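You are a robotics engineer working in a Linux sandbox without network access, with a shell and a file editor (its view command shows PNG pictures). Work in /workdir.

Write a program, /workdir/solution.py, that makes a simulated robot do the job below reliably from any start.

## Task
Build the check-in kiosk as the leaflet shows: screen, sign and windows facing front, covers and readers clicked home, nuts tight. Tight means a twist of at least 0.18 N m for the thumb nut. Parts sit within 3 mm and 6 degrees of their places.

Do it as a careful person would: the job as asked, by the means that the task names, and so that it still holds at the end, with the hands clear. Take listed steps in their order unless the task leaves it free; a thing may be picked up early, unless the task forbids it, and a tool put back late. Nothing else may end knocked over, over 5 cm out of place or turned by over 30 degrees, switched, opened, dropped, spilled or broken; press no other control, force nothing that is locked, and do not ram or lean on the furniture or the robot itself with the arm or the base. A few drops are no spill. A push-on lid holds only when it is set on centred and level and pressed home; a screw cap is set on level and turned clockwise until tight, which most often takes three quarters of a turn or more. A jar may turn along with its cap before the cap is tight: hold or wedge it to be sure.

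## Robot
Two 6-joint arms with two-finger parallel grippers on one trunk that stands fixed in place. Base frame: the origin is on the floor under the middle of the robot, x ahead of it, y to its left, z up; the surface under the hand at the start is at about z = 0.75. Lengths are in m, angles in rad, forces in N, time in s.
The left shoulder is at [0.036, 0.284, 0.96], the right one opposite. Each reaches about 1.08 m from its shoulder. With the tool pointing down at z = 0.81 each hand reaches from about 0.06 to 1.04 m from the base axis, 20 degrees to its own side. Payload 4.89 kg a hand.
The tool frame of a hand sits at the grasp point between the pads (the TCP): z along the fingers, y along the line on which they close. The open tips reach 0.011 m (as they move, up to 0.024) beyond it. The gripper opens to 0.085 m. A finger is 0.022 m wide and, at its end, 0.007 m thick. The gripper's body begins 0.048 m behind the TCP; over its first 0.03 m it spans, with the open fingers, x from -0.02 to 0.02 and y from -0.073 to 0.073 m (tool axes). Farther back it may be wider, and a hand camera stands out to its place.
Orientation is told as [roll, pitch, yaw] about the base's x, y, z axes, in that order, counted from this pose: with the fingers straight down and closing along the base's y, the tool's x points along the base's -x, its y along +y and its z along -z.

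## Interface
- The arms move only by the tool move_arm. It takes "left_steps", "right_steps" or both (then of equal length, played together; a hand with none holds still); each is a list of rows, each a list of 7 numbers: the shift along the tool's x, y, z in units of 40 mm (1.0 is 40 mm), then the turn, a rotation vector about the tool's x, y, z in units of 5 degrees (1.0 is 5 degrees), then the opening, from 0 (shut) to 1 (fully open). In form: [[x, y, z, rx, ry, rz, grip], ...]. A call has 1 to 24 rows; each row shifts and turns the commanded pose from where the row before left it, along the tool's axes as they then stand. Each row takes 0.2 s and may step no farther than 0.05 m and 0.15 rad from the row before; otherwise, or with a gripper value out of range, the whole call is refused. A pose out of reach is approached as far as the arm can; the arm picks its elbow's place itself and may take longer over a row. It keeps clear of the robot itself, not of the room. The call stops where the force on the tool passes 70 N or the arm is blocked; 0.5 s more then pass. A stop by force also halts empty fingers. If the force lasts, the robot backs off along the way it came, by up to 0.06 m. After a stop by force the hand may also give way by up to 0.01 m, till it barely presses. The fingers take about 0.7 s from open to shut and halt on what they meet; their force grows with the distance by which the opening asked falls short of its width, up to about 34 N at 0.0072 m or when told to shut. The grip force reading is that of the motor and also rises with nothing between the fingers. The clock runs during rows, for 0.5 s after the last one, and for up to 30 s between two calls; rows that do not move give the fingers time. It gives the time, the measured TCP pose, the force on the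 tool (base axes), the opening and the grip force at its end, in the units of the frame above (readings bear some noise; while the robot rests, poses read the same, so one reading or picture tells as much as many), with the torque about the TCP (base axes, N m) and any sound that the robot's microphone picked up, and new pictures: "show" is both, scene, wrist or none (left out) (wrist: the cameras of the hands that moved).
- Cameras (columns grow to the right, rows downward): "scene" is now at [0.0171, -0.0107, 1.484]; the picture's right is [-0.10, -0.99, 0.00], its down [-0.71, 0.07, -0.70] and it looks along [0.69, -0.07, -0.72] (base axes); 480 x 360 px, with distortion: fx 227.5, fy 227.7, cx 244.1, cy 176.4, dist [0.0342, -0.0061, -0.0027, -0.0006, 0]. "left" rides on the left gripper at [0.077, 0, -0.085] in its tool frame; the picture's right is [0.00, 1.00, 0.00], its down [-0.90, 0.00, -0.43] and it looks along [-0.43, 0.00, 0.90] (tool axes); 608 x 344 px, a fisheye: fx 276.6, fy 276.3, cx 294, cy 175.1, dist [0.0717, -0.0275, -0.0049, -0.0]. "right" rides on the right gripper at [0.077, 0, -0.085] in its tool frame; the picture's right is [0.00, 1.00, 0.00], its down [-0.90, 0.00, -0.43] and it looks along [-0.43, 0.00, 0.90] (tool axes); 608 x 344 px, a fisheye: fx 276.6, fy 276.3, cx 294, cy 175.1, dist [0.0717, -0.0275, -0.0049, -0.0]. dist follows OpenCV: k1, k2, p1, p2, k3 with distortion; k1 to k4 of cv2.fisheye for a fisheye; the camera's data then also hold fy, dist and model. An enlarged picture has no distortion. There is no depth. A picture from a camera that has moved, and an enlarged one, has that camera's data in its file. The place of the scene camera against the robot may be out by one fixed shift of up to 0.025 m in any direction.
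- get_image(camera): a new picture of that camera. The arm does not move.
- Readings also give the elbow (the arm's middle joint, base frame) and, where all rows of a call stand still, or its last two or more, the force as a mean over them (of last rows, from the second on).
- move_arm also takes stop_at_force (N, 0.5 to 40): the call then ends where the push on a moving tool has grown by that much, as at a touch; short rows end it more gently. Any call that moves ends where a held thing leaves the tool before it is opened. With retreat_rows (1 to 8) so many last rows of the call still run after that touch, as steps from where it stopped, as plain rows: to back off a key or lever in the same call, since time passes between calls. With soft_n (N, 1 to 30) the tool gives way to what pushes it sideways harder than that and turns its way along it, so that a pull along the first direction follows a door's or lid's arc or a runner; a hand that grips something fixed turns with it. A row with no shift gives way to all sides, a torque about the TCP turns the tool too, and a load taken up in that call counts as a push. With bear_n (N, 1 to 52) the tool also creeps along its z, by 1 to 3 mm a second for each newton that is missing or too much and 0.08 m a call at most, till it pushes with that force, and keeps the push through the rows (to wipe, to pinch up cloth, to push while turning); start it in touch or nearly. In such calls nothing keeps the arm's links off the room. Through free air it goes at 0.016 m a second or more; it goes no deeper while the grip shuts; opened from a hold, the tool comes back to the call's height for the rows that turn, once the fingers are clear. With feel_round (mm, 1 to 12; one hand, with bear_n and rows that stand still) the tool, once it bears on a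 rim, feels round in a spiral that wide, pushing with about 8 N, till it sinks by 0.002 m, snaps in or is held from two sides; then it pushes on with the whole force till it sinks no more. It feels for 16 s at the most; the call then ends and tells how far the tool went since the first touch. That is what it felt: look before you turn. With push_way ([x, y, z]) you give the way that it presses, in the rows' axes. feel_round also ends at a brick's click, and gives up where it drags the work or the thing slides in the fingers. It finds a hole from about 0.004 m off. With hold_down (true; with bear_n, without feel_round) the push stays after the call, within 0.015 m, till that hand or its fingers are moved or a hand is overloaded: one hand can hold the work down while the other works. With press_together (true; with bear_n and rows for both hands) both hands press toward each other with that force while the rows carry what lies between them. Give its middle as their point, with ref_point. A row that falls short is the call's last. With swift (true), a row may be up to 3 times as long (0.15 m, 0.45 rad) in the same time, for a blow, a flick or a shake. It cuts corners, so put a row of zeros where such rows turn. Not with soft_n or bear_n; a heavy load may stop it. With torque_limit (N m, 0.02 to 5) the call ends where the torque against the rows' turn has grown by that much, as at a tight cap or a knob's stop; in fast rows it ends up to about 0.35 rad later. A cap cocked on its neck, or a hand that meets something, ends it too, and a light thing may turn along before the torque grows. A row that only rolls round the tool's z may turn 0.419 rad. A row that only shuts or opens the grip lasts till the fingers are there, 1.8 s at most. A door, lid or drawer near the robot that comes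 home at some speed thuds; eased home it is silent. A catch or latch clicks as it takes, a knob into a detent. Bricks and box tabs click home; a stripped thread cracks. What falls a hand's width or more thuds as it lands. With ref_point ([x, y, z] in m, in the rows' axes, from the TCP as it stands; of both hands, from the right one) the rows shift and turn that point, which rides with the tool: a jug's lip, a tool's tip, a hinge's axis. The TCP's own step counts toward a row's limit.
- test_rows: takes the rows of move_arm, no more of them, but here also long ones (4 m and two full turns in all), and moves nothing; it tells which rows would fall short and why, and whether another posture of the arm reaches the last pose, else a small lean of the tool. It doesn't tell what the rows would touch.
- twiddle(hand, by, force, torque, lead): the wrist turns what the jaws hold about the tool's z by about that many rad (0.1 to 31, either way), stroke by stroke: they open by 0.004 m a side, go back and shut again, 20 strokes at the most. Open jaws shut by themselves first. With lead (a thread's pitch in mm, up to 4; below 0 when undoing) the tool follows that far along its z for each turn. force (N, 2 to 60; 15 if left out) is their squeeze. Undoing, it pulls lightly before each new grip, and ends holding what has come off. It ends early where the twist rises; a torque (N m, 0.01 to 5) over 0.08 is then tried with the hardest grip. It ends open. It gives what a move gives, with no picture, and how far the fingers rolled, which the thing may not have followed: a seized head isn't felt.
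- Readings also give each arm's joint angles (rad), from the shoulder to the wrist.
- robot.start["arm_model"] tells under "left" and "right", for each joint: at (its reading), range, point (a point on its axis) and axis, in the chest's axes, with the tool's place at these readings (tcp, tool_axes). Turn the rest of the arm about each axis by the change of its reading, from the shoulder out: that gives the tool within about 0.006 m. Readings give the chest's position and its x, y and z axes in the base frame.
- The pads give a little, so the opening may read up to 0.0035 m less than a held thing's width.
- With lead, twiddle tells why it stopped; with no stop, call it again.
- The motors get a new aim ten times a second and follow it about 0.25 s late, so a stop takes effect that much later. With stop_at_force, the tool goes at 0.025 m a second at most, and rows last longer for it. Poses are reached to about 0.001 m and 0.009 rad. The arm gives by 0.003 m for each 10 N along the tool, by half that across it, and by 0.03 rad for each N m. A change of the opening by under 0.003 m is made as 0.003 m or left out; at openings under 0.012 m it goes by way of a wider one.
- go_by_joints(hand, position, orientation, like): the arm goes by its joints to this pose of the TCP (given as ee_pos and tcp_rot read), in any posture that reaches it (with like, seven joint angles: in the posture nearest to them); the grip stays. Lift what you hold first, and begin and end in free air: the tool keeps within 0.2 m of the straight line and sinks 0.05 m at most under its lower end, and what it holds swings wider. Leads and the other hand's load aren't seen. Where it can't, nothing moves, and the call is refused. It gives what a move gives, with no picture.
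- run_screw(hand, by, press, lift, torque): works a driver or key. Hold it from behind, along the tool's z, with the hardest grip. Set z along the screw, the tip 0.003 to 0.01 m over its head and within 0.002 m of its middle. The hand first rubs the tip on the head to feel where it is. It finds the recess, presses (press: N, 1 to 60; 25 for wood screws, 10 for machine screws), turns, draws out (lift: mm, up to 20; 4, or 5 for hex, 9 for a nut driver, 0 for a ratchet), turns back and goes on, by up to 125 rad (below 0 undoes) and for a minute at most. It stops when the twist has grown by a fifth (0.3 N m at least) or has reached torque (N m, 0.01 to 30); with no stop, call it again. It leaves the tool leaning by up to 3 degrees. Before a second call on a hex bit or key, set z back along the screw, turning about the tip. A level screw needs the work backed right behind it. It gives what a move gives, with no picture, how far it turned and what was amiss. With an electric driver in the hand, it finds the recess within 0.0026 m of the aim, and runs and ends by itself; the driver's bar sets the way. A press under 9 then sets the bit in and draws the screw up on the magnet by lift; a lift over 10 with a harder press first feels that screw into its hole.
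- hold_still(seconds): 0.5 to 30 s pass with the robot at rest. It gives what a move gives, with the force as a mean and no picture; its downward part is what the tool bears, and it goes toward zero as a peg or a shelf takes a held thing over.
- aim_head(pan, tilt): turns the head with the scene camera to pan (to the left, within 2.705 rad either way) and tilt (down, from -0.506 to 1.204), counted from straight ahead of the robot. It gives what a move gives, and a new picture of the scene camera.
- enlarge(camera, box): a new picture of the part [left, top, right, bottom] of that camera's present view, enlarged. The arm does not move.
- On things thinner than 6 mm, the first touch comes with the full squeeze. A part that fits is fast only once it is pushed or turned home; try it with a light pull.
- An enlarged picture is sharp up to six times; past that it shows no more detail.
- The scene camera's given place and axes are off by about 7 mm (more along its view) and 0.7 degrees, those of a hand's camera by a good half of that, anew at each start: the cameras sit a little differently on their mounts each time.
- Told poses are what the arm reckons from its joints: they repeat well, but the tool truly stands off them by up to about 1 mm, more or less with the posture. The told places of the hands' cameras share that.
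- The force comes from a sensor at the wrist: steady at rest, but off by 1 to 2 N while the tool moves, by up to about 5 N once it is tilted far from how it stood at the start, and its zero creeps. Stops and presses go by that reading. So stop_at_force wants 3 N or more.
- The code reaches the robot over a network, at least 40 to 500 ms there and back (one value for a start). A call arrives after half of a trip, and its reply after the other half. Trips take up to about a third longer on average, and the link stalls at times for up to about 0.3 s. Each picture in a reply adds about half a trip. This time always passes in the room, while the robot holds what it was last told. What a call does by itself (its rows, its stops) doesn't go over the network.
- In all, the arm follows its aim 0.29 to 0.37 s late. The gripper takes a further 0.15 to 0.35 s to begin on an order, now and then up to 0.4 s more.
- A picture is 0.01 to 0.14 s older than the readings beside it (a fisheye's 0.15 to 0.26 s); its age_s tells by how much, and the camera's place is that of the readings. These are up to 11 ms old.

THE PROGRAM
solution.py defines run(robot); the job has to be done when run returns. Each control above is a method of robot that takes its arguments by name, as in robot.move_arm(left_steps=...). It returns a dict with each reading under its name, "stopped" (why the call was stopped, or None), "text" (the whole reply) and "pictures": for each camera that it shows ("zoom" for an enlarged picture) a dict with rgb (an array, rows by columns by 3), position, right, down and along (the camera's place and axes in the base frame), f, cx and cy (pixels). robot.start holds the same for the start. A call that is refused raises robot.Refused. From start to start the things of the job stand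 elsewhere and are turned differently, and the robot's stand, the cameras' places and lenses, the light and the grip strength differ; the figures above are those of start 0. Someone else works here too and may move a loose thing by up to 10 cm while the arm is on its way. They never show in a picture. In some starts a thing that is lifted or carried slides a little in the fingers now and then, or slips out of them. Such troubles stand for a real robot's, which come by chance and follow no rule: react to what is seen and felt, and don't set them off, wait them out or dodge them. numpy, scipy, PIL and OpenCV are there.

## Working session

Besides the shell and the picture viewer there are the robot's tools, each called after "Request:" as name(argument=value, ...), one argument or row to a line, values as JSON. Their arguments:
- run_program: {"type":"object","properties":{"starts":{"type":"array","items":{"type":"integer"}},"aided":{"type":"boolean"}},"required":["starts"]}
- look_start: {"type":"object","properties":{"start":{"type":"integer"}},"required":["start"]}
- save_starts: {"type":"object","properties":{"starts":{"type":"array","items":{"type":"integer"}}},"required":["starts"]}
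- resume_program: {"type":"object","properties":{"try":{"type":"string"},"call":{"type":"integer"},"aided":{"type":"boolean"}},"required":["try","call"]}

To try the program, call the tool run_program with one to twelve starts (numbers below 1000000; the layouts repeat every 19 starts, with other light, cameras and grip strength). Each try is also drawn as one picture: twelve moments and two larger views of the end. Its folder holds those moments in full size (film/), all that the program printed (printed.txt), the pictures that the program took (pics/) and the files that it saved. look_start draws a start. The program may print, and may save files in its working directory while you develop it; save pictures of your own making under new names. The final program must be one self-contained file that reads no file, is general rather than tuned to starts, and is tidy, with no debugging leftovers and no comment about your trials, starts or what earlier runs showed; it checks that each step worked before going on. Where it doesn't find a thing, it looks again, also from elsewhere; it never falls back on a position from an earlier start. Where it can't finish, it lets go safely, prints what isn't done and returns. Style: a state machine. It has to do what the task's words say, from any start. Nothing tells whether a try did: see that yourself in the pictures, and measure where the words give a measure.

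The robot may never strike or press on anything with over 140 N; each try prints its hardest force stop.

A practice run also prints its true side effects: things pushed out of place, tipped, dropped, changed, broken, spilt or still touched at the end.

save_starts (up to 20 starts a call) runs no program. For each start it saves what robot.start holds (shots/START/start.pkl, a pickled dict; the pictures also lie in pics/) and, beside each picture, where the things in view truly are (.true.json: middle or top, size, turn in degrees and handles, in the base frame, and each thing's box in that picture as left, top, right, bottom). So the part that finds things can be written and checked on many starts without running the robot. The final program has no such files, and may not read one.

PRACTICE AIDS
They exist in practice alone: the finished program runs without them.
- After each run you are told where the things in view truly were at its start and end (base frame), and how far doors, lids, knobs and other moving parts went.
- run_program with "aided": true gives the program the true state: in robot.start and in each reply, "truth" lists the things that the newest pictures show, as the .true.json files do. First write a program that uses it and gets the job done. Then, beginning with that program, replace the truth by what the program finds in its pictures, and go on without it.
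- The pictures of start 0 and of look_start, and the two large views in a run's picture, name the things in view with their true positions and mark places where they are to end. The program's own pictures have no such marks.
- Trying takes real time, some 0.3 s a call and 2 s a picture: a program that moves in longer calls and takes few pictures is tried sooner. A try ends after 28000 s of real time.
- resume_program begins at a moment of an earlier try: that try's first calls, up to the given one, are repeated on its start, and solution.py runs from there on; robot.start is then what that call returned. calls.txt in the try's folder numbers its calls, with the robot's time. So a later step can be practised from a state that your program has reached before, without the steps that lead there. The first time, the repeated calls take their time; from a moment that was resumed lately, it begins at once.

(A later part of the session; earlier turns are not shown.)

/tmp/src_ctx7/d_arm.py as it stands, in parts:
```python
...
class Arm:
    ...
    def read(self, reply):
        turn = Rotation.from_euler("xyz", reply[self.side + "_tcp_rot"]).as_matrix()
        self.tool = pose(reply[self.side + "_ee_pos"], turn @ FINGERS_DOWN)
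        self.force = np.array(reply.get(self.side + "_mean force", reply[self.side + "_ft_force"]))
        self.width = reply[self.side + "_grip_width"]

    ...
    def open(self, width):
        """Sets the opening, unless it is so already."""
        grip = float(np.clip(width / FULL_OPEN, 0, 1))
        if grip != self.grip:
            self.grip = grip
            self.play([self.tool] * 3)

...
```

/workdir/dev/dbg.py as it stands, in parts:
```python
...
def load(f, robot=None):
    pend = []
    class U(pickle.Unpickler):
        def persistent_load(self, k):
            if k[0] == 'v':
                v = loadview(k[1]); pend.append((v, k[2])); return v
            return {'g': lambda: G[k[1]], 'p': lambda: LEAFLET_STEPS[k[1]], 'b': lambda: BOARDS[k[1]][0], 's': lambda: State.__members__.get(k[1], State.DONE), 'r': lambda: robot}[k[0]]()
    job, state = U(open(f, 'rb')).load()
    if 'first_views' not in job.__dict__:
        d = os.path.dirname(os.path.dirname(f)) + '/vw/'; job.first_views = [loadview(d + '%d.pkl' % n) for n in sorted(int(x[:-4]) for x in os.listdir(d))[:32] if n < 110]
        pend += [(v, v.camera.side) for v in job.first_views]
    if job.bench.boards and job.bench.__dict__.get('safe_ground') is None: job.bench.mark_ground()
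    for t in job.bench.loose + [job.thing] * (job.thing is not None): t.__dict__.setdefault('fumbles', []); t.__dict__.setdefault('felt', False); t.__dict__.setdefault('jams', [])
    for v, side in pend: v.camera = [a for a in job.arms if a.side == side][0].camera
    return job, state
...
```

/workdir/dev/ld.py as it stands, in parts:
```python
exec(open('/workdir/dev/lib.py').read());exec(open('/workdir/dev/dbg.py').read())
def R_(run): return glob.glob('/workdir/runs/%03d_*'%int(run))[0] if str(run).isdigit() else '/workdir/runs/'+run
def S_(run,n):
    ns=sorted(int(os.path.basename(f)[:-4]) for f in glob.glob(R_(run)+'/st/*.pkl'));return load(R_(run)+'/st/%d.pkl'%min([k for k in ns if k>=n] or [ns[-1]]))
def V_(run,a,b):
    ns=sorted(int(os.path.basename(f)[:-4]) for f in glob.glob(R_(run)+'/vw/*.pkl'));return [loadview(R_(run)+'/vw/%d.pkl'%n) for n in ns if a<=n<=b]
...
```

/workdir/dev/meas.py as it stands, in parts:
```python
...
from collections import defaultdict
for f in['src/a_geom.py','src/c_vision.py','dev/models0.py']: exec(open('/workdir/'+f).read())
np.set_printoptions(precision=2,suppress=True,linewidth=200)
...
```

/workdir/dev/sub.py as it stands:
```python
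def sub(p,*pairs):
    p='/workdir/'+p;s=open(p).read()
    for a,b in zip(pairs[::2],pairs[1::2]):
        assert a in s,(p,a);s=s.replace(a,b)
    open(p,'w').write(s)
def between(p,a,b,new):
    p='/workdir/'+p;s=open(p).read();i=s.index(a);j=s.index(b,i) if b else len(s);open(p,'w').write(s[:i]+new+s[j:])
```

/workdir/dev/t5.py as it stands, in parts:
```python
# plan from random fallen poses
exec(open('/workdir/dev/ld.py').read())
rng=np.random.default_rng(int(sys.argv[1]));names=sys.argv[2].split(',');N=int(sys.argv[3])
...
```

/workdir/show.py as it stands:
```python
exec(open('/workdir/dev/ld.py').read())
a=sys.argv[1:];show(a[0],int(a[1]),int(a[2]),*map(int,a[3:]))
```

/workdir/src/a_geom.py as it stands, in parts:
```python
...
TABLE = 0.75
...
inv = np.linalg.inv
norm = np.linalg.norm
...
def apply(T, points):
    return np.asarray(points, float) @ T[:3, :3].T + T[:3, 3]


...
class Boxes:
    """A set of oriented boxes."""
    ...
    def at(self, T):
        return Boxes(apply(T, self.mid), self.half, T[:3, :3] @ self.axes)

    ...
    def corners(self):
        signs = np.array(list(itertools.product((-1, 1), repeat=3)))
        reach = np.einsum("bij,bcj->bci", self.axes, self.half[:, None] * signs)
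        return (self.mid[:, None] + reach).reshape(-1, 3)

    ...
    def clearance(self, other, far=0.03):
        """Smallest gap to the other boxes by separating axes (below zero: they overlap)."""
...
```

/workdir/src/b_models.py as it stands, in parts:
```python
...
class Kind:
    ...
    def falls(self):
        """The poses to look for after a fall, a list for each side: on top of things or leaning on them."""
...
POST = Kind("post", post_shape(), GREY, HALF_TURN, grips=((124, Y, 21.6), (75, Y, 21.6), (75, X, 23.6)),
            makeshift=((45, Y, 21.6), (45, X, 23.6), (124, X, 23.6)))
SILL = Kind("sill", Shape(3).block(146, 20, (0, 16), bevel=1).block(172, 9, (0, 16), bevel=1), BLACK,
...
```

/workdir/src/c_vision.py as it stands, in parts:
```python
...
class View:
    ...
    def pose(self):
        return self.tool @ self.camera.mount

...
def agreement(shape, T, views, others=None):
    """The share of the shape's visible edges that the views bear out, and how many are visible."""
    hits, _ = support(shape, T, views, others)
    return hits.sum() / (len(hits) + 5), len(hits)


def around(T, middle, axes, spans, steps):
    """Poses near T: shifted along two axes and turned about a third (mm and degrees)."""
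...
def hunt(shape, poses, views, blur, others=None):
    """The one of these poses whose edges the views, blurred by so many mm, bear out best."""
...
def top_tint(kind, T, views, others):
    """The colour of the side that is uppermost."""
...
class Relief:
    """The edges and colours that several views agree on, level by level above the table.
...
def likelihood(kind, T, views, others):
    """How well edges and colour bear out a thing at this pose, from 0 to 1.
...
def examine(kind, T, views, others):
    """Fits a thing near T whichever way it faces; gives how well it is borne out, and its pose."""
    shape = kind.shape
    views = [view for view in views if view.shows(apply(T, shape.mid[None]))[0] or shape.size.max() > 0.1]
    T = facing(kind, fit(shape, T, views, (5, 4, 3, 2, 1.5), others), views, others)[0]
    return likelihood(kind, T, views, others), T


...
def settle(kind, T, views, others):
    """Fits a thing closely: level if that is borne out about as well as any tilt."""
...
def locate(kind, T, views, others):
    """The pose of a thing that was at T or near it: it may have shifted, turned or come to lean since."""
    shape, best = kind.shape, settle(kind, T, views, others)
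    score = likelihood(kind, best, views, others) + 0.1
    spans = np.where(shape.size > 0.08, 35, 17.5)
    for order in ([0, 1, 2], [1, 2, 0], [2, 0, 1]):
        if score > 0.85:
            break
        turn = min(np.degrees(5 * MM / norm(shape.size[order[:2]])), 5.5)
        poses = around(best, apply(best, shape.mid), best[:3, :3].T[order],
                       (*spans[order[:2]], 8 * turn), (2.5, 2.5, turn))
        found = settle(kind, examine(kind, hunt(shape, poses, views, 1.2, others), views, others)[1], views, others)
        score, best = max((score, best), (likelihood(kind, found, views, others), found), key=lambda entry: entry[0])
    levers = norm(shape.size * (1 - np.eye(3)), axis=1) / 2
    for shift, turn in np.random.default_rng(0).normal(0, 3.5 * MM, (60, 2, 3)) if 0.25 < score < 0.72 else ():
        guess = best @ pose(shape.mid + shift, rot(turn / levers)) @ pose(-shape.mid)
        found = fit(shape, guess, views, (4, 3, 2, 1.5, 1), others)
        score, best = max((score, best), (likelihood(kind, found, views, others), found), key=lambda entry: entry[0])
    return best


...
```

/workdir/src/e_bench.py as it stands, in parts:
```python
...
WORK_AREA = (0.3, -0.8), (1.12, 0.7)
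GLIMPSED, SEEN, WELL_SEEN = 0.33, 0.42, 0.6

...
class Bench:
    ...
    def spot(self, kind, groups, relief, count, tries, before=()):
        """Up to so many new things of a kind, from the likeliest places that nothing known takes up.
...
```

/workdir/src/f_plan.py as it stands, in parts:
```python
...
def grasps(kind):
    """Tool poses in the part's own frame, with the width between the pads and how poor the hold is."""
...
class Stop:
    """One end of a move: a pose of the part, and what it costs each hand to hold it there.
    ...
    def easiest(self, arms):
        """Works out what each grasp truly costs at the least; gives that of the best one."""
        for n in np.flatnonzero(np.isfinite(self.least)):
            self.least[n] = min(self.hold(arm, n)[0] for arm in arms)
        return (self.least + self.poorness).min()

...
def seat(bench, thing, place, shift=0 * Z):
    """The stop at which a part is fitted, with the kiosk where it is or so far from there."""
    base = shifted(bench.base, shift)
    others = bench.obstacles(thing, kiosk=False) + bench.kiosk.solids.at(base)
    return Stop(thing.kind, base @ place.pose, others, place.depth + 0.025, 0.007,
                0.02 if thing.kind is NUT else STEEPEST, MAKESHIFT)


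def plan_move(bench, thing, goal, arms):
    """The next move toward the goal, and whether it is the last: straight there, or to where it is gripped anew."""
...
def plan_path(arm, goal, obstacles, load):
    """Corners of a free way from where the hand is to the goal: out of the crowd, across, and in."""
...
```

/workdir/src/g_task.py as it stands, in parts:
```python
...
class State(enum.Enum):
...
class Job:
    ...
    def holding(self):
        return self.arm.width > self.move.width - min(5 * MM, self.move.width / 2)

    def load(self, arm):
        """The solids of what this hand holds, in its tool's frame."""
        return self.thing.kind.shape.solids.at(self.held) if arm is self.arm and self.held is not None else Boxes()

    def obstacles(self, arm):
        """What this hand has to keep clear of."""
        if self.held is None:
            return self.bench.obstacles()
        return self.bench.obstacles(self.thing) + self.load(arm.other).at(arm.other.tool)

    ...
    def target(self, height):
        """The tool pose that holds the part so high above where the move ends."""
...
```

View /workdir/v/a.png

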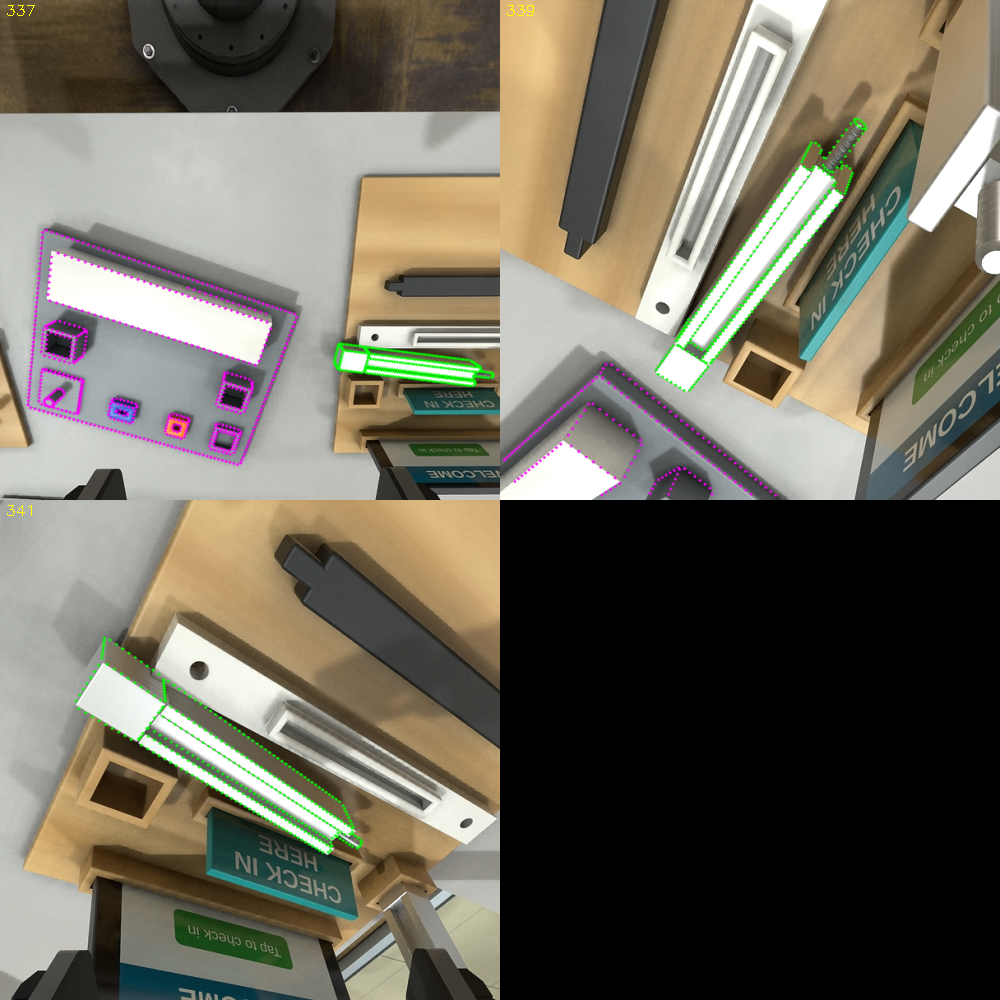

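```bash
cd /workdir; cat > /tmp/a.py <<'E'
exec(open('/workdir/dev/sub.py').read())
sub('src/b_models.py',"makeshift=((45, Y, 21.6), (45, X, 23.6), (124, X, 23.6)))","makeshift=((12, Y, 22), (12, X, 24), (45, Y, 21.6), (45, X, 23.6), (124, X, 23.6)))")
exec(open('/workdir/dev/ld.py').read())
job,st=S_('037_start37',341);b=job.bench;t=job.thing;arms=job.arms
others=b.obstacles(t)
s=Stop(t.kind,t.pose,others);t0=time.time()
print(s.easiest(arms),time.time()-t0,np.isfinite(s.least).sum(),len(s.least))
for n in np.flatnonzero(np.isfinite(s.least))[:10]: print(n,s.least[n],s.poorness[n],s.widths[n],grasps(t.kind)[0][n][:3,3])
t0=time.time();m,f=plan_move(b,t,seat(b,t,job.place),arms);print(m and (m.cost,m.arm.side,m.sequel,m.end.pose),f,time.time()-t0)
E
OMP_NUM_THREADS=1 python /tmp/a.py; grep -n "==== orange" -A60 runs/037_start50/log.txt | cut -c1-150 | head -80
```

```text
2.421965253992337 4.105909585952759 116 10599
3908 1.174927823465432 2.6942857142857144 0.022 [0.019 0.    0.006]
3909 1.175319990553754 2.76125 0.022 [0.022 0.    0.009]
3943 0.7884463051483777 2.674444444444444 0.022 [0.018 0.    0.004]
3944 0.7887304668829245 2.7375757575757573 0.022 [0.021 0.    0.006]
3945 0.7890153845084025 2.8728571428571428 0.022 [0.025 0.    0.008]
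3971 1.3156331493553197 2.190625 0.022 [0.018 0.    0.009]
3972 1.3158297871934677 2.2807692307692307 0.022 [0.022 0.    0.01 ]
3973 1.3159775664857498 2.3813953488372093 0.022 [0.024 0.    0.011]
3974 1.3161256022799512 2.58125 0.022 [0.027 0.    0.012]
3981 0.615463988514033 2.6378947368421053 0.022 [0.017 0.    0.002]
(np.float64(2.607138619852894), 'right', None, array([[ 0.   ,  1.   , -0.   ,  0.453],
       [ 0.   , -0.   , -1.   ,  0.303],
       [-1.   ,  0.   ,  0.   ,  0.771],
       [ 0.   ,  0.   ,  0.   ,  1.   ]])) False 10.031808853149414
342:652 NEXT ==== orange reader t=1967 real=1262 cpu=224
343-652 LOOK [-0.7 -0.5  1.6] [-61.4  70.   -1.4]
344-663 PLAN right cost 2.2 w 30 tilt 15 14 final False
345-663 APPROACH [ 0.1 -0.1 -0.1] [ 0.  0. -0.]
346-667 GRASP 
347-670 LIFT 
348-    DROPPED at [ 0.838 -0.136  0.846]
349-671 CARRY 
350-674 LOOK 
351-680 SEARCH found [ 0.864 -0.054  0.763] up [-0.997  0.012 -0.072]
352-693 LOOK 
353-701 SEARCH found [ 0.863 -0.054  0.764] up [-0.996 -0.012 -0.086]
354-722 LOOK 
355-731 SEARCH found [ 0.869 -0.062  0.762] up [0.994 0.029 0.105]
356-796 LOOK 
357-804 SEARCH found [ 0.872 -0.062  0.766] up [-0.979  0.024 -0.202]
358-869 LOOK [ 7.4  5.2 -2.2] [67.7 61.5  7.1]
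359-874 PLAN right cost 0.7 w 30 tilt 0 0 final False
360-874 APPROACH [ 0.1 -0.1 -0.1] [-0.   0.  -0.1]
361-877 GRASP 
362-880 LIFT 
363-881 CARRY 
364-    follow 0.45>0.82/99 [-2.8 -0.3  2.1] [-0.1  3.6  0.2] kiosk 0.00/0
365-    #886 move stop_at_force=3 h=-0.3 F=[ 0.5 -0.5  1.1] M=[ 0.11  0.1  -0.03] w=30.0 14 (right hand): TOUCH's line, as far along as the tool got 
366-883 LAY_DOWN 
367-888 LOOK [-1.5 -0.5 -0.5] [ 0.3 -0.3 -0.3]
368-893 PLAN right cost 2.8 w 30 tilt 45 45 final False
369-893 APPROACH [0.2 0.3 0.5] [-0.   0.  -0.6]
370-896 GRASP 
371-899 LIFT 
372-900 CARRY 
373-    follow 0.45>0.80/44 [-2.8 -0.1 -0.5] [-0.  -6.2  0.1] kiosk 0.00/0
374-    #904 move stop_at_force=3 h=-1.9 F=[ 0.3 -0.7  2.3] M=[0.08 0.06 0.05] w=30.0 17 (right hand): TOUCH's line, as far along as the tool got 
375-901 LAY_DOWN 
376-906 LOOK [0.5 4.1 0.9] [ 0.1 -0.1 -2.6]
377-911 PLAN right cost 0.9 w 30 tilt 0 0 final True
378-    #912 move  h=nan F=[-0.3  0.1 -0.9] M=[ 0.03 -0.02  0.02] w=0.0  
379-    #913 move  h=nan F=[-0.4 -0.6  0.7] M=[ 0.    0.15 -0.04] w=85.1  
380-    #914 move  h=nan F=[ 0.  -0.9 -0.7] M=[0.16 0.03 0.  ] w=0.0  
381-    #915 move  h=nan F=[ 0.7 -0.2 -1.2] M=[0.   0.11 0.02] w=0.0  
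382-    #916 move stop_at_force=4 h=nan F=[-0.2 -0.2 -0.4] M=[ 0.04 -0.02  0.01] w=0.0  
383-    #917 move stop_at_force=40 h=nan F=[18.3 -4.1 -1.8] M=[ 0.01 -0.35  0.02] w=0.0  
384-    #918 move  h=nan F=[-0.3  0.3 -0.7] M=[-0.03  0.    0.01] w=0.0  
385-    #919 move  h=nan F=[-0.3  0.  -1.1] M=[ 0.02 -0.06  0.  ] w=0.0  
386-    #920 move  h=nan F=[-3.7  1.7 -3.2] M=[-0.53 -0.34  0.38] w=0.0  
387-    #921 move  h=nan F=[-3.8  2.  -3.4] M=[-0.54 -0.4   0.46] w=0.0  
388-    #922 move  h=nan F=[-4.3  2.1 -3. ] M=[-0.57 -0.4   0.46] w=85.1  
389-    923 MOVED kiosk base [0.723, 0.064, 0.772] from [0.756, 0.057, 0.772]
390-    923 MOVED ballast block [0.643, 0.009, 0.779] from [0.704, 0.14, 0.779]
391-    923 MOVED ballast block [0.671, 0.147, 0.779] from [0.643, 0.009, 0.779]
392-    923 MOVED power pack [0.657, 0.078, 0.779] from [0.689, 0.072, 0.779]
393-    923 MOVED frame post [0.741, 0.154, 0.85] from [0.737, -0.033, 0.85]
394-    923 MOVED frame post [0.705, -0.026, 0.85] from [0.741, 0.154, 0.85]
395-    923 MOVED tablet sill [0.724, 0.064, 0.8] from [0.756, 0.058, 0.8]
396-    923 MOVED check-in tablet [0.723, 0.064, 0.86] from [0.756, 0.057, 0.86]
397-    923 MOVED frame rail [0.723, 0.064, 0.924] from [0.756, 0.057, 0.924]
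398-    923 MOVED header sign [0.723, 0.064, 0.949] from [0.756, 0.057, 0.949]
399-    923 MOVED label roll [0.77, -0.041, 0.783] from [0.802, -0.048, 0.783]
400-    923 MOVED stylus holder [0.808, 0.148, 0.784] from [0.841, 0.141, 0.784]
401-    923 MOVED ballast cover [0.656, 0.078, 0.782] from [0.689, 0.071, 0.782]
402-    923 MOVED thumb nut [0.705, -0.026, 0.933] from [0.775, 0.147, 0.933]
```

```bash
cd /workdir; OMP_NUM_THREADS=1 python show.py 037_start50 693 701 400 3; cat > /tmp/a.py <<'E'
exec(open('/workdir/dev/ld.py').read())
for a,bb in ((693,701),(722,731),(796,804),(869,874)):
    job,st=S_('037_start50',a);b=job.bench;t=job.thing;kind=t.kind;views=V_('037_start50',a+1,bb)
    others=b.obstacles(t)
    for vs in (views[:2],views[:3]):
        t0=time.time();T=locate(kind,t.pose,vs,others)
        print(a,len(views),len(vs),'lik',round(likelihood(kind,T,vs,others),2),[np.round(agreement(kind.shape,T,[v],others),2) for v in vs],'tint',top_tint(kind,T,vs,others),'clear',kind.shape.solids.at(T).clearance(b.obstacles(t,racks=False)),apply(T,kind.shape.mid),T[2,:3],round(time.time()-t0,1))
    print(b.fixtures.mid,b.fixtures.half)
E
OMP_NUM_THREADS=1 python /tmp/a.py
```

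```text
693 3 2 lik 0.33 [array([  0.42, 116.  ]), array([  0.29, 140.  ])] tint [ 0.466 -0.325 -0.137] clear -0.007714705398035815 [ 0.871 -0.065  0.763] [ 0.06  -0.901  0.429] 5.3
693 3 3 lik 0.21 [array([ 0.5, 56. ]), array([  0.33, 161.  ]), array([ 0.41, 84.  ])] tint [ 0.06  -0.034 -0.229] clear -0.002205260802736836 [ 0.864 -0.054  0.763] [-1. -0. -0.] 6.5
[[0.9   0.    0.55 ]
 [0.984 0.046 0.886]] [[0.7   1.    0.2  ]
 [0.24  0.012 0.161]]
722 3 2 lik 0.21 [array([ 0.46, 47.  ]), array([  0.39, 196.  ])] tint [ 0.041 -0.028 -0.253] clear -0.0014249972248683296 [ 0.863 -0.053  0.764] [-1. -0.  0.] 4.9
722 3 3 lik 0.2 [array([ 0.26, 48.  ]), array([  0.39, 196.  ]), array([ 0.43, 84.  ])] tint [ 0.051 -0.029 -0.089] clear -0.00016966340694360427 [ 0.863 -0.054  0.765] [-1. -0.  0.] 6.8
[[0.9   0.    0.55 ]
 [0.984 0.046 0.886]] [[0.7   1.    0.2  ]
 [0.24  0.012 0.161]]
796 3 2 lik 0.29 [array([ 0.39, 95.  ]), array([  0.28, 186.  ])] tint [ 0.436 -0.327 -0.258] clear -0.00447310056886932 [ 0.87  -0.061  0.761] [ 1.  0. -0.] 5.4
796 3 3 lik 0.28 [array([  0.3, 168. ]), array([  0.36, 195.  ]), array([  0.2, 124. ])] tint [ 0.476 -0.325 -0.17 ] clear -0.0031124852602402637 [ 0.87  -0.064  0.763] [-0. -1. -0.] 7.7
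[[0.9   0.    0.55 ]
 [0.984 0.046 0.886]] [[0.7   1.    0.2  ]
 [0.24  0.012 0.161]]
869 2 2 lik 0.65 [array([  0.75, 181.  ]), array([  0.64, 191.  ])] tint [ 0.419 -0.342 -0.027] clear -0.005877220657118139 [ 0.879 -0.057  0.764] [ 0.019 -1.    -0.001] 6.0
869 2 2 lik 0.65 [array([  0.75, 181.  ]), array([  0.64, 191.  ])] tint [ 0.419 -0.342 -0.027] clear -0.005877220657118139 [ 0.879 -0.057  0.764] [ 0.019 -1.    -0.001] 6.0
[[0.9   0.    0.55 ]
 [0.984 0.046 0.886]] [[0.7   1.    0.2  ]
 [0.24  0.012 0.161]]
```

View /workdir/v/a.png

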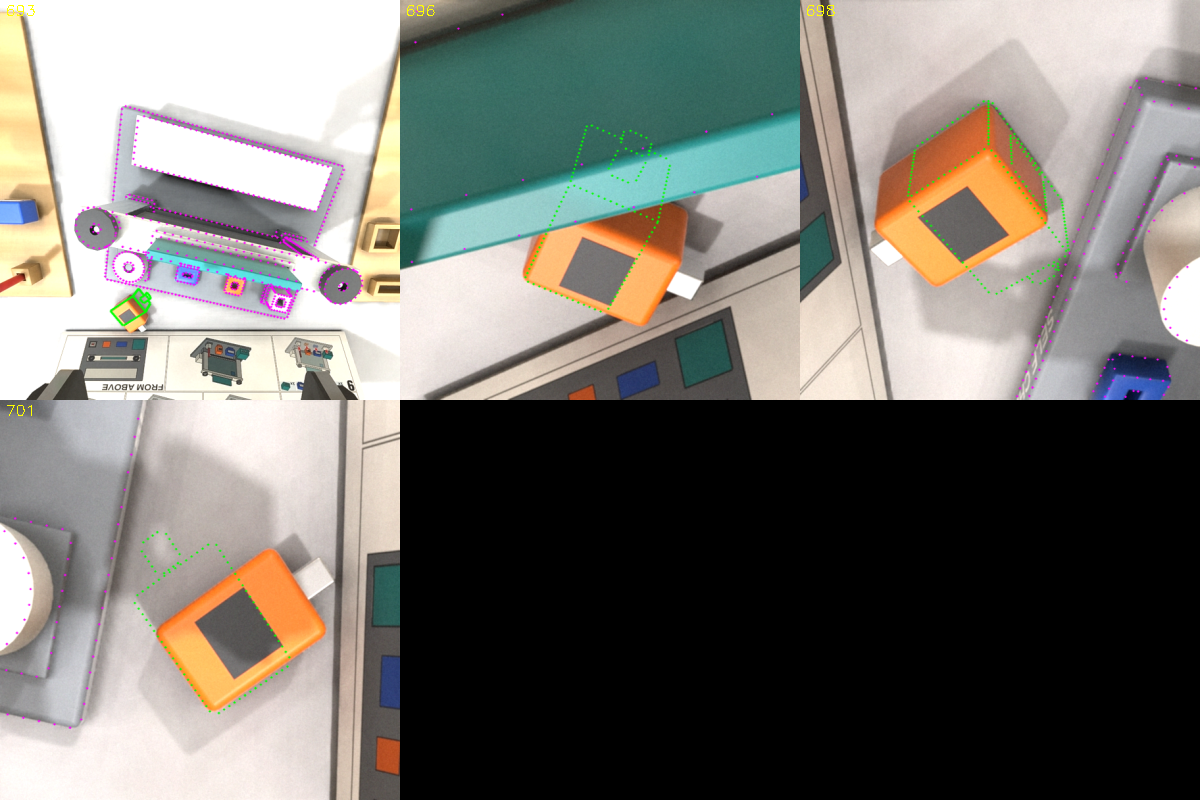

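```bash
cd /workdir; grep -n "fixtures\|racks" src/*.py dev/*.py | grep -v "^dev/e\|^dev/exp" | cut -c1-170; grep -n "==== rail" -A40 runs/037_start21/log.txt | cut -c1-150 | head -50
```

```text
src/b_models.py:130:def board_shape(*racks):
src/b_models.py:132:    for at, wide, deep, high in racks:
src/b_models.py:187:# Each parts board, a part that comes in one of its racks, and where that rack is.
src/e_bench.py:35:    """The base with what is fitted to it, the loose parts, and the fixtures round them."""
src/e_bench.py:44:        self.fixtures = Boxes((0.9, 0, TABLE - 0.2), (0.7, 1.0, 0.2))
src/e_bench.py:53:    def obstacles(self, without=None, racks=True, kiosk=True):
src/e_bench.py:54:        boxes = self.fixtures + (self.kiosk.solids.at(self.base) if kiosk and self.base is not None else Boxes())
src/e_bench.py:55:        for thing in self.loose + self.boards * racks:
src/e_bench.py:62:        corners = self.obstacles()[len(self.fixtures):].corners()
src/e_bench.py:79:        taken = self.obstacles(racks=False)
src/e_bench.py:110:        """Adds the leaflet, which leans back somewhere behind the base, to the fixtures."""
src/e_bench.py:116:        self.fixtures += shape.solids.at(best).grown((0.03, 0.01, 0.01))
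src/e_bench.py:119:        """Follows each board from a part that stands in one of its racks, or else looks for the board itself."""
src/g_task.py:233:        buried = kind.shape.solids.at(T).clearance(bench.obstacles(thing, racks=False)) < -6 * MM
dev/lib.py:32:    d=pickle.load(open(f'runs/008_start{st}/bench.pkl','rb'));b=Bench();b.base=d['base'];b.fixtures=Boxes(*d['fix'])
dev/t3.py:14:    print(st,len(b.loose),bad,'leaflet',b.fixtures.mid[1],'boards',[(apply(inv(min((sg,bl),key=lambda s:norm(s.middle-x.middle)).pose),x.middle)[:2]*1e3).rou
dev/t3.py:15:    pickle.dump(dict(base=B,loose=[(x.kind.name,x.pose) for x in b.loose],boards=[(x.kind.name,x.pose) for x in b.boards],fix=(b.fixtures.mid,b.fixtures.half
dev/t8.py:14:    print(run,'leaf',(b.fixtures.mid[1]-b.base[:3,3])[:2].round(2),'missing',[k.name for k in LOOSE_KINDS if b.missing(k)],out,['%.2f'%agreement(x.kind.shape
189:418 NEXT ==== rail t=892 real=800 cpu=222
190-418 LOOK [ 0.5  0.1 -2. ] [ 0.2 -0.3 -0.1]
191-423 PLAN left cost 1.0 w 24 tilt 0 0 final True
192-423 APPROACH [ 0.1  0.  -0.3] [ 0. -0.  0.]
193-426 GRASP 
194-429 LIFT 
195-    #431 move  h=nan F=[-0.4 -0.5 -0.6] M=[ 0.05 -0.06  0.  ] w=0.0 4 (left hand): the held thing left the tool; the commanded p 
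196-430 CARRY 
197-431 CARRY 
198-431 LOOK [ 0.7 -1.3 -0.7] [ 0.  -0.  -1.2]
199-436 PLAN left cost 1.1 w 24 tilt 0 0 final True
200-436 APPROACH [-0.3  0.1  0.8] [0.  0.  0.1]
201-439 GRASP 
202-442 LIFT 
203-    #444 move  h=nan F=[-0.1 -0.7 -0.9] M=[ 0.07  0.   -0.01] w=0.0 5 (left hand): the held thing left the tool; the commanded p 
204-443 CARRY 
205-444 CARRY 
206-444 LOOK [ 0.5 -0.4  1.8] [ 0.  -0.  -0.1]
207-449 PLAN left cost 0.9 w 24 tilt 0 0 final True
208-449 APPROACH [ 0.1 -0.  -0.4] [0. 0. 0.]
209-452 GRASP 
210-455 LIFT 
211-456 CARRY 
212-    follow 0.32>0.83/227 0.20>0.70/332 [-0.8  1.1 -1.6] [-0.2  0.1  0.1] kiosk 0.72/334 0.66/559
213-    follow 0.82>0.82/226 0.69>0.71/315 [ 0.2  0.  -0.2] [-0.2  0.   0. ] kiosk 0.79/322 0.67/575
214-458 ALIGN  base [0.6 0.3 0.2] [0.  0.  0.1]
215-    #467 move  h=29.0 F=[-0.4 -0.7 -1. ] M=[ 0.07 -0.04  0.  ] w=23.9  
216-    #468 move  h=23.7 F=[-0.4 -1.  -0.8] M=[ 0.1  -0.07  0.  ] w=23.9  
217-    #469 move  h=21.1 F=[ 0.2 -0.6 -1.1] M=[0.1  0.02 0.01] w=23.9  
218-    #470 move  h=20.5 F=[-0.1 -0.8 -1.4] M=[ 0.1  -0.01  0.01] w=23.9  
219-    #471 move  h=19.1 F=[-0.5 -0.8 -1.1] M=[ 0.09 -0.08  0.  ] w=23.9  
220-    #472 move  h=16.7 F=[-0.1 -0.6 -0.9] M=[0.05 0.   0.01] w=23.9  
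221-    #473 move  h=15.4 F=[ 0.  -0.6 -0.8] M=[0.05 0.01 0.01] w=23.9  
222-466 THREAD 
223-    #474 move stop_at_force=8 h=2.0 F=[-0.4 -0.9 -1.1] M=[ 0.1  -0.09  0.01] w=23.9  
224-    #475 move bear_n=10 h=1.0 F=[-1.1  0.1  8.4] M=[0.11 0.03 0.01] w=23.9  
225-473 PRESS 
226-475 RELEASE 
227-    in_place True [-0.8 -0.5 -0.4] [ 0.4 -0.1  0.1]
228-477 CHECK  base [ 0.1 -0.3  0. ] [-0.  0. -0.]
229-480 NEXT ==== thumb nut t=1030 real=865 cpu=235
```

```bash
cd /workdir; cat src/a_geom.py | sed -n 1,258p
```

```text
"""Builds the check-in kiosk from its leaflet.

The parts are found and followed by fitting their edge models to enlarged hand-camera
pictures. A planner picks a grasp that is free at both ends of each move, and lays a part
down in between where it has to be turned over. A state machine takes each part through
look, grasp, carry, fit and check.
"""
import collections
import enum
import functools
import itertools

import cv2
import numpy as np
from scipy.spatial.transform import Rotation

# ---------------------------------------------------------------- geometry

X, Y, Z = np.eye(3)
MM = 1e-3
TABLE = 0.75
BOARD = 0.009
FINGERS_DOWN = np.diag([-1.0, 1.0, -1.0])
inv = np.linalg.inv
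norm = np.linalg.norm


def rot(vector):
    return Rotation.from_rotvec(vector).as_matrix()


def rotvec(matrix):
    return Rotation.from_matrix(matrix).as_rotvec()


def unit(v):
    v = np.asarray(v, float)
    return v / np.maximum(norm(v, axis=-1, keepdims=True), 1e-12)


def pose(place=(0, 0, 0), axes=np.eye(3)):
    T = np.eye(4)
    T[:3, :3], T[:3, 3] = axes, place
    return T


def turned(axis, degrees):
    return pose(axes=rot(axis * np.radians(degrees)))


def shifted(T, by):
    return pose(T[:3, 3] + by, T[:3, :3])


def apply(T, points):
    return np.asarray(points, float) @ T[:3, :3].T + T[:3, 3]


def heading(T):
    return np.arctan2(T[1, 0], T[0, 0])


def angle(a, b):
    return np.arctan2(norm(np.cross(a, b)), a @ b)


def swing(a, b):
    """Rotation vector of the shortest turn from direction a to direction b."""
    return unit(np.cross(a, b)) * angle(a, b)


def gap(A, B):
    """Distance and angle between two poses."""
    return norm(A[:3, 3] - B[:3, 3]), norm(rotvec(A[:3, :3].T @ B[:3, :3]))


class Boxes:
    """A set of oriented boxes."""

    def __init__(self, mid=(), half=(), axes=None):
        self.mid = np.reshape(mid, (-1, 3)).astype(float)
        self.half = np.reshape(half, (-1, 3)).astype(float)
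        self.axes = np.tile(np.eye(3), (len(self.mid), 1, 1)) if axes is None else axes

    def __len__(self):
        return len(self.mid)

    def __getitem__(self, which):
        return Boxes(self.mid[which], self.half[which], self.axes[which].reshape(-1, 3, 3))

    def __add__(self, other):
        return Boxes(np.r_[self.mid, other.mid], np.r_[self.half, other.half],
                     np.r_[self.axes, other.axes])

    def at(self, T):
        return Boxes(apply(T, self.mid), self.half, T[:3, :3] @ self.axes)

    def grown(self, by):
        return Boxes(self.mid, self.half + by, self.axes)

    def corners(self):
        signs = np.array(list(itertools.product((-1, 1), repeat=3)))
        reach = np.einsum("bij,bcj->bci", self.axes, self.half[:, None] * signs)
        return (self.mid[:, None] + reach).reshape(-1, 3)

    def above(self, height):
        """Those that reach higher than this."""
        return self[self.corners()[:, 2].reshape(-1, 8).max(1) > height]

    def depth(self, points):
        """How far each point lies inside each box (below zero: outside)."""
        local = np.einsum("bji,pbj->pbi", self.axes, points[:, None] - self.mid)
        return (self.half - np.abs(local)).min(2)

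    def hide(self, points, eye):
        """For each point and box, whether the box lies between the point and the eye."""
        start = np.einsum("bji,bj->bi", self.axes, eye - self.mid)
        ray = ((points - eye) @ self.axes).transpose(1, 0, 2)
        ray[np.abs(ray) < 1e-9] = 1e-9
        half = self.half - 0.4 * MM
        a, b = (-half - start) / ray, (half - start) / ray
        enter, leave = np.minimum(a, b).max(2), np.maximum(a, b).min(2)
        return (enter < leave) & (enter < 1) & (leave > 0)

    def clearance(self, other, far=0.03):
        """Smallest gap to the other boxes by separating axes (below zero: they overlap)."""
        apart = other.mid[None] - self.mid[:, None]
        span, other_span = (np.einsum("bij,bj->bi", np.abs(s.axes), s.half) for s in (self, other))
        i, j = np.nonzero((np.abs(apart) - span[:, None] - other_span).max(2) < far)
        if not len(i):
            return far
        A, B = self.axes[i].transpose(0, 2, 1), other.axes[j].transpose(0, 2, 1)
        ways = np.concatenate([A, B, np.cross(A[:, :, None], B[:, None]).reshape(-1, 9, 3)], 1)
        length = norm(ways, axis=2)
        gaps = (np.abs(ways @ apart[i, j][..., None])
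                - np.abs(ways @ self.axes[i]) @ self.half[i][..., None]
                - np.abs(ways @ other.axes[j]) @ other.half[j][..., None])[..., 0]
        gaps = np.where(length > 0.01, gaps / np.maximum(length, 0.01), -1.0)
        return min(far, gaps.max(1).min())


class Shape:
    """A thing's solids and the edges that a camera sees of it, written in millimetres.

    Each edge sample holds the centre of its rounding, its direction, the normals of the two
    faces that meet there, the rounding's radius and the solid that it belongs to.
    """

    def __init__(self, spacing=4.0):
        self.spacing = spacing
        self.solids = Boxes()
        self.samples = np.zeros((0, 14))

    def _add(self, centre, along, first, second, radius):
        centre = np.atleast_2d(centre)
        columns = [np.broadcast_to(v, centre.shape) for v in (centre * MM, along, first, second)]
        extra = np.ones((len(centre), 1)) * np.c_[radius * MM, 0 * radius + len(self.solids) - 1]
        self.samples = np.r_[self.samples, np.hstack(columns + [extra])]

    def _spread(self, length):
        count = max(2, round(length / self.spacing))
        return ((np.arange(count) + 0.5) / count - 0.5)[:, None] * (length - min(2, length / 3))

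    def _solid(self, wide, deep, z, at):
        half = np.array([wide, deep, z[1] - z[0]]) / 2
        mid = np.array([*at, (z[0] + z[1]) / 2])
        self.solids += Boxes(mid * MM, half * MM)
        return mid, half

    def block(self, wide, deep, z, at=(0, 0), bevel=0.6):
        mid, half = self._solid(wide, deep, z, at)
        for k, a, b in itertools.product(range(3), (-1, 1), (-1, 1)):
            first, second = a * np.eye(3)[k - 1], b * np.eye(3)[k - 2]
            centre = mid + (first + second) * (half - bevel)
            along = np.eye(3)[k]
            self._add(centre + self._spread(2 * half[k]) * along, along, first, second, bevel)
        return self

    def rod(self, across, z, at=(0, 0), bevel=0.0, taper=0.0):
        mid, half = self._solid(across, across, z, at)
        heights = self._spread(2 * half[2])
        radii = across / 2 - 0.3 * np.maximum(taper - half[2] - heights[:, 0], 0)
        for way, radius in ((Z, across / 2), (-Z, across / 2 - 0.3 * taper)):
            self._add(mid + heights * Z, way, 0 * Z, 0 * Z, radii)
            out = self._spokes(2 * radius)
            centre = mid + way * (half[2] - bevel) + out * (radius - bevel)
            self._add(centre, np.cross(Z, out), way, out, bevel)
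        return self

    def _spokes(self, across):
        count = max(12, round(np.pi * across / self.spacing))
        turn = np.arange(count) * 2 * np.pi / count
        return np.c_[np.cos(turn), np.sin(turn), 0 * turn]

    def square(self, wide, deep, at, facing=Z):
        """A window, or the rim of a hole, on the last solid."""
        across = np.cross(facing, X)
        for way, other, length, width in ((X, across, wide, deep), (across, X, deep, wide)):
            for side in (-0.5, 0.5):
                centre = at + side * width * other + self._spread(length) * way
                self._add(centre, way, facing, facing, 0)
        return self

    def circle(self, across, at, facing=Z):
        out = self._spokes(across)
        self._add(at + out * across / 2, np.cross(Z, out), facing, facing, 0)
        return self

    def join(self, other, T):
        """Takes in another shape at that pose."""
        samples = other.samples[::max(round(self.spacing / other.spacing), 1)].copy()
        samples[:, :12] = (samples[:, :12].reshape(-1, 3) @ T[:3, :3].T).reshape(-1, 12)
        samples[:, :3] += T[:3, 3]
        samples[:, 13] += len(self.solids)
        self.samples = np.r_[self.samples, samples]
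        self.solids += other.solids.at(T)
        return self

    def done(self):
        """Drops the edges that are buried in, or flush with, another solid."""
        centre, _, first, second, radius, owner = self._columns()
        others = np.arange(len(self.solids)) != owner[:, None]
        corner = centre + (first + second) * radius[:, None]
        covered = [((self.solids.depth(corner + (a * first + b * second) * 0.1 * MM) > 0)
                    & others).any(1) for a, b in ((1, 1), (1, -1), (-1, 1))]
        free = (covered[0] == (covered[1] | covered[2])) & ~(covered[1] & covered[2])
        self.samples = self.samples[free]
        corners = self.solids.corners()
        self.low, self.high = corners.min(0), corners.max(0)
        self.mid, self.size = (self.low + self.high) / 2, self.high - self.low
        return self

    def travel(self, A, B):
        """How far its corners move, at the most, from one pose to another."""
        corners = self.solids.corners()
        return norm(apply(A, corners) - apply(B, corners), axis=1).max()

    def _columns(self):
        s = self.samples
        return s[:, 0:3], s[:, 3:6], s[:, 6:9], s[:, 9:12], s[:, 12], s[:, 13].astype(int)

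    def outline(self, eye):
        """Points and directions of the edges seen from the eye, all in the thing's own frame."""
        centre, along, first, second, radius, owner = self._columns()
        view = unit(eye - centre)
        a, b = (first * view).sum(1), (second * view).sum(1)
        bulge = first + second
        side = unit(np.cross(along, view))
        side[(side * bulge).sum(1) < 0] *= -1
        points = centre + radius[:, None] * np.where(((a > 0) & (b > 0))[:, None], unit(bulge), side)
        seen = ((np.maximum(a, b) > 0.2) | ~bulge.any(1)) & (np.abs((along * view).sum(1)) < 0.96)
        index = np.flatnonzero(seen)
        if len(self.solids) > 1:
            probe = points[index] + bulge[index] * radius[index, None] * 0.4
            hidden = self.solids.hide(probe, eye)
            hidden[np.arange(len(index)), owner[index]] = False
            index = index[~hidden.any(1)]
        return points[index], along[index], index
```

```bash
cd /workdir; cat > /tmp/a.py <<'E'
exec(open('/workdir/dev/ld.py').read())
for n in (430,431,443,444,456):
    job,st=S_('037_start21',n);a=job.arm
    print(n,st,'tool',a.tool[:3,3],'w',a.width,'held',None if job.held is None else inv(job.held)[:3,3]*1e3,'thing',job.thing.middle)
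    if st is State.CARRY and job.holding():
        c=plan_path(a,job.target(job.move.end.rise),job.obstacles(a),job.load(a));print([T[:3,3] for T in c])
E
OMP_NUM_THREADS=1 python /tmp/a.py; grep -A22 "^#43[01] \|^#44[34] " runs/037_start21/texts.txt | grep -v "joint\|chest\|elbow\|right_" | cut -c1-260 | head -60; grep -c "left the tool" runs/03*/log.txt | grep -v ":0"
```

```text
430 State.CARRY tool [0.703 0.274 0.831] w 0.0239 held [ 0.189  0.457 28.014] thing [0.702 0.274 0.768]
[array([0.703, 0.274, 0.855]), array([0.703, 0.274, 0.998]), array([ 0.74 , -0.025,  0.998]), array([ 0.74 , -0.025,  0.998]), array([ 0.74 , -0.025,  0.99 ])]
431 State.CARRY tool [0.702 0.274 0.906] w 0.0 held [ 0.189  0.457 28.014] thing [0.702 0.274 0.768]
443 State.CARRY tool [0.703 0.273 0.832] w 0.0239 held [ 0.334  0.694 29.05 ] thing [0.702 0.273 0.769]
[array([0.703, 0.273, 0.856]), array([0.703, 0.273, 0.999]), array([ 0.74 , -0.026,  0.999]), array([ 0.74 , -0.026,  0.999]), array([ 0.74 , -0.026,  0.991])]
444 State.CARRY tool [0.703 0.272 0.934] w 0.0 held [ 0.334  0.694 29.05 ] thing [0.702 0.273 0.769]
456 State.CARRY tool [0.703 0.272 0.832] w 0.0239 held [ 0.359 -0.505 28.758] thing [0.703 0.273 0.77 ]
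[array([0.703, 0.272, 0.856]), array([0.703, 0.272, 0.999]), array([ 0.74 , -0.024,  0.999]), array([ 0.74 , -0.024,  0.999]), array([ 0.74 , -0.024,  0.991])]
#430 move_arm {'left_steps': 8, 'stop_at_force': 12}
t: 924.7
left_ee_pos: [0.7027, 0.2739, 0.8306]
left_tcp_rot: [0.0, 0.002, -1.572]
left_ft_force: [-0.4, -1.0, -1.5]
left_mean force: [-0.44, -0.71, -1.45]
left_moment: [0.12, -0.05, 0.0]
left_grip_width: 0.0239
left_grasp_force: 44.0
--
#431 move_arm {'left_steps': 24}
t: 926.3
left_ee_pos: [0.7023, 0.2741, 0.9063]
left_tcp_rot: [0.002, 0.002, -1.572]
left_ft_force: [-0.4, -0.5, -0.6]
left_moment: [0.05, -0.06, 0.0]
left_grip_width: 0.0
left_grasp_force: 35.4
head pan, tilt: [-0.175, 0.649]
stopped in row 4 (left hand): the held thing left the tool; the commanded pose is now the measured one
--
#443 move_arm {'left_steps': 8, 'stop_at_force': 12}
t: 954.2
left_ee_pos: [0.7029, 0.2726, 0.8315]
left_tcp_rot: [-0.002, -0.003, -1.588]
left_ft_force: [0.1, -0.6, -1.4]
left_mean force: [-0.13, -0.56, -1.19]
left_moment: [0.06, 0.0, 0.0]
left_grip_width: 0.0239
left_grasp_force: 43.7
--
#444 move_arm {'left_steps': 24}
t: 956.0
left_ee_pos: [0.7027, 0.2723, 0.9345]
left_tcp_rot: [0.0, -0.003, -1.588]
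left_ft_force: [-0.1, -0.7, -0.9]
left_moment: [0.07, 0.0, -0.01]
left_grip_width: 0.0
left_grasp_force: 31.7
head pan, tilt: [-0.175, 0.649]
stopped in row 5 (left hand): the held thing left the tool; the commanded pose is now the measured one
runs/032_start19/log.txt:1
runs/032_start27/log.txt:3
runs/033_start19/log.txt:1
runs/033_start29/log.txt:1
runs/037_start21/log.txt:3
runs/037_start25/log.txt:1
```

```bash
cd /workdir; cat > /tmp/a.py <<'E'
exec(open('/workdir/dev/sub.py').read())
sub('src/e_bench.py',
'''"""The base with what is fitted to it, the loose parts, and the fixtures round them."""''','''"""The base with what is fitted to it, the loose parts, their boards and the leaflet."""''',
'''        self.fixtures = Boxes((0.9, 0, TABLE - 0.2), (0.7, 1.0, 0.2))
''','''        self.leaflet = Boxes()
''',
'''    def obstacles(self, without=None, racks=True, kiosk=True):
        boxes = self.fixtures + (self.kiosk.solids.at(self.base) if kiosk and self.base is not None else Boxes())
        for thing in self.loose + self.boards * racks:
''','''    def obstacles(self, without=None, scenery=True, kiosk=True):
        """All that is known to stand about; the scenery is the boards with their racks, and the leaflet."""
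        boxes = TABLE_TOP + (self.leaflet if scenery else Boxes())
        if kiosk and self.base is not None:
            boxes += self.kiosk.solids.at(self.base)
        for thing in self.loose + self.boards * scenery:
''',
'''self.obstacles()[len(self.fixtures):].corners()''','''self.obstacles()[len(TABLE_TOP + self.leaflet):].corners()''',
'self.obstacles(racks=False)','self.obstacles(scenery=False)',
'''"""Adds the leaflet, which leans back somewhere behind the base, to the fixtures."""''','''"""Finds the leaflet, which leans back somewhere behind the base."""''',
'self.fixtures += shape','self.leaflet = shape',
'GLIMPSED, SEEN,','TABLE_TOP = Boxes((0.9, 0, TABLE - 0.2), (0.7, 1.0, 0.2))\nGLIMPSED, SEEN,')
sub('src/g_task.py','racks=False','scenery=False')
sub('dev/dbg.py',"    if job.bench.boards and","    if 'fixtures' in job.bench.__dict__: job.bench.leaflet = job.bench.__dict__.pop('fixtures')[1:]\n    if job.bench.boards and")
sub('dev/lib.py',"b.fixtures=Boxes(*d['fix'])","b.leaflet=Boxes(*d['fix'])[1:]")
sub('dev/t8.py',"b.fixtures.mid[1]","b.leaflet.mid[0]")
sub('src/c_vision.py','''    levers = norm(''','''    if score < 0.72:
        poses = around(best, apply(best, shape.mid), (X, Y, Z), (22.5, 22.5, 180), (2.5, 2.5, 4))
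        found = settle(kind, examine(kind, hunt(shape, poses, views, 1.2, others), views, others)[1], views, others)
        score, best = max((score, best), (likelihood(kind, found, views, others), found), key=lambda entry: entry[0])
    levers = norm(''')
exec(open('/workdir/dev/ld.py').read())
for a,bb in ((693,701),(722,731),(796,804),(869,874)):
    job,st=S_('037_start50',a);b=job.bench;t=job.thing;kind=t.kind;views=V_('037_start50',a+1,bb)
    others=b.obstacles(t)
    for vs in (views[:2],views[:3]):
        t0=time.time();T=locate(kind,t.pose,vs,others)
        print(a,len(views),len(vs),'lik',round(likelihood(kind,T,vs,others),2),[np.round(agreement(kind.shape,T,[v],others),2) for v in vs],apply(T,kind.shape.mid),T[2,:3],round(time.time()-t0,1))
job,st=S_('037_start50',680);b=job.bench;kind=job.thing.kind;mid=job.thing.middle;b.loose.remove(job.thing)
views=V_('037_start50',681,693);low, high = (np.clip(mid[:2] + way * .24, *WORK_AREA) for way in (-1, 1));t0=time.time()
print([(t.middle,t.pose[2,:3]) for t in b.spot(kind,kind.falls(),Relief(views,low,high,b.obstacles()),2,30,job.first_views)],time.time()-t0)
E
OMP_NUM_THREADS=1 python /tmp/a.py
```

```text
693 3 2 lik 0.64 [array([  0.7, 145. ]), array([  0.62, 191.  ])] [ 0.879 -0.057  0.764] [ 0.02  -1.    -0.018] 7.8
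693 3 3 lik 0.65 [array([  0.64, 145.  ]), array([  0.64, 190.  ]), array([  0.71, 124.  ])] [ 0.879 -0.057  0.764] [ 0. -1. -0.] 9.7
722 3 2 lik 0.6 [array([  0.58, 136.  ]), array([  0.65, 190.  ])] [ 0.879 -0.056  0.764] [ 0.021 -1.    -0.016] 6.8
722 3 3 lik 0.65 [array([  0.55, 136.  ]), array([  0.65, 190.  ]), array([  0.75, 124.  ])] [ 0.879 -0.056  0.764] [ 0.012 -1.    -0.016] 9.7
796 3 2 lik 0.66 [array([  0.74, 181.  ]), array([  0.62, 191.  ])] [ 0.879 -0.057  0.764] [ 0.017 -1.     0.   ] 7.3
796 3 3 lik 0.66 [array([  0.73, 181.  ]), array([  0.61, 190.  ]), array([  0.71, 124.  ])] [ 0.879 -0.057  0.764] [ 0.012 -1.     0.001] 10.7
869 2 2 lik 0.65 [array([  0.75, 181.  ]), array([  0.64, 191.  ])] [ 0.879 -0.057  0.764] [ 0.019 -1.    -0.001] 7.8
869 2 2 lik 0.65 [array([  0.75, 181.  ]), array([  0.64, 191.  ])] [ 0.879 -0.057  0.764] [ 0.019 -1.    -0.001] 7.4
[(array([ 0.88 , -0.057,  0.764]), array([-0.014, -1.   ,  0.024]))] 105.77678918838501
```

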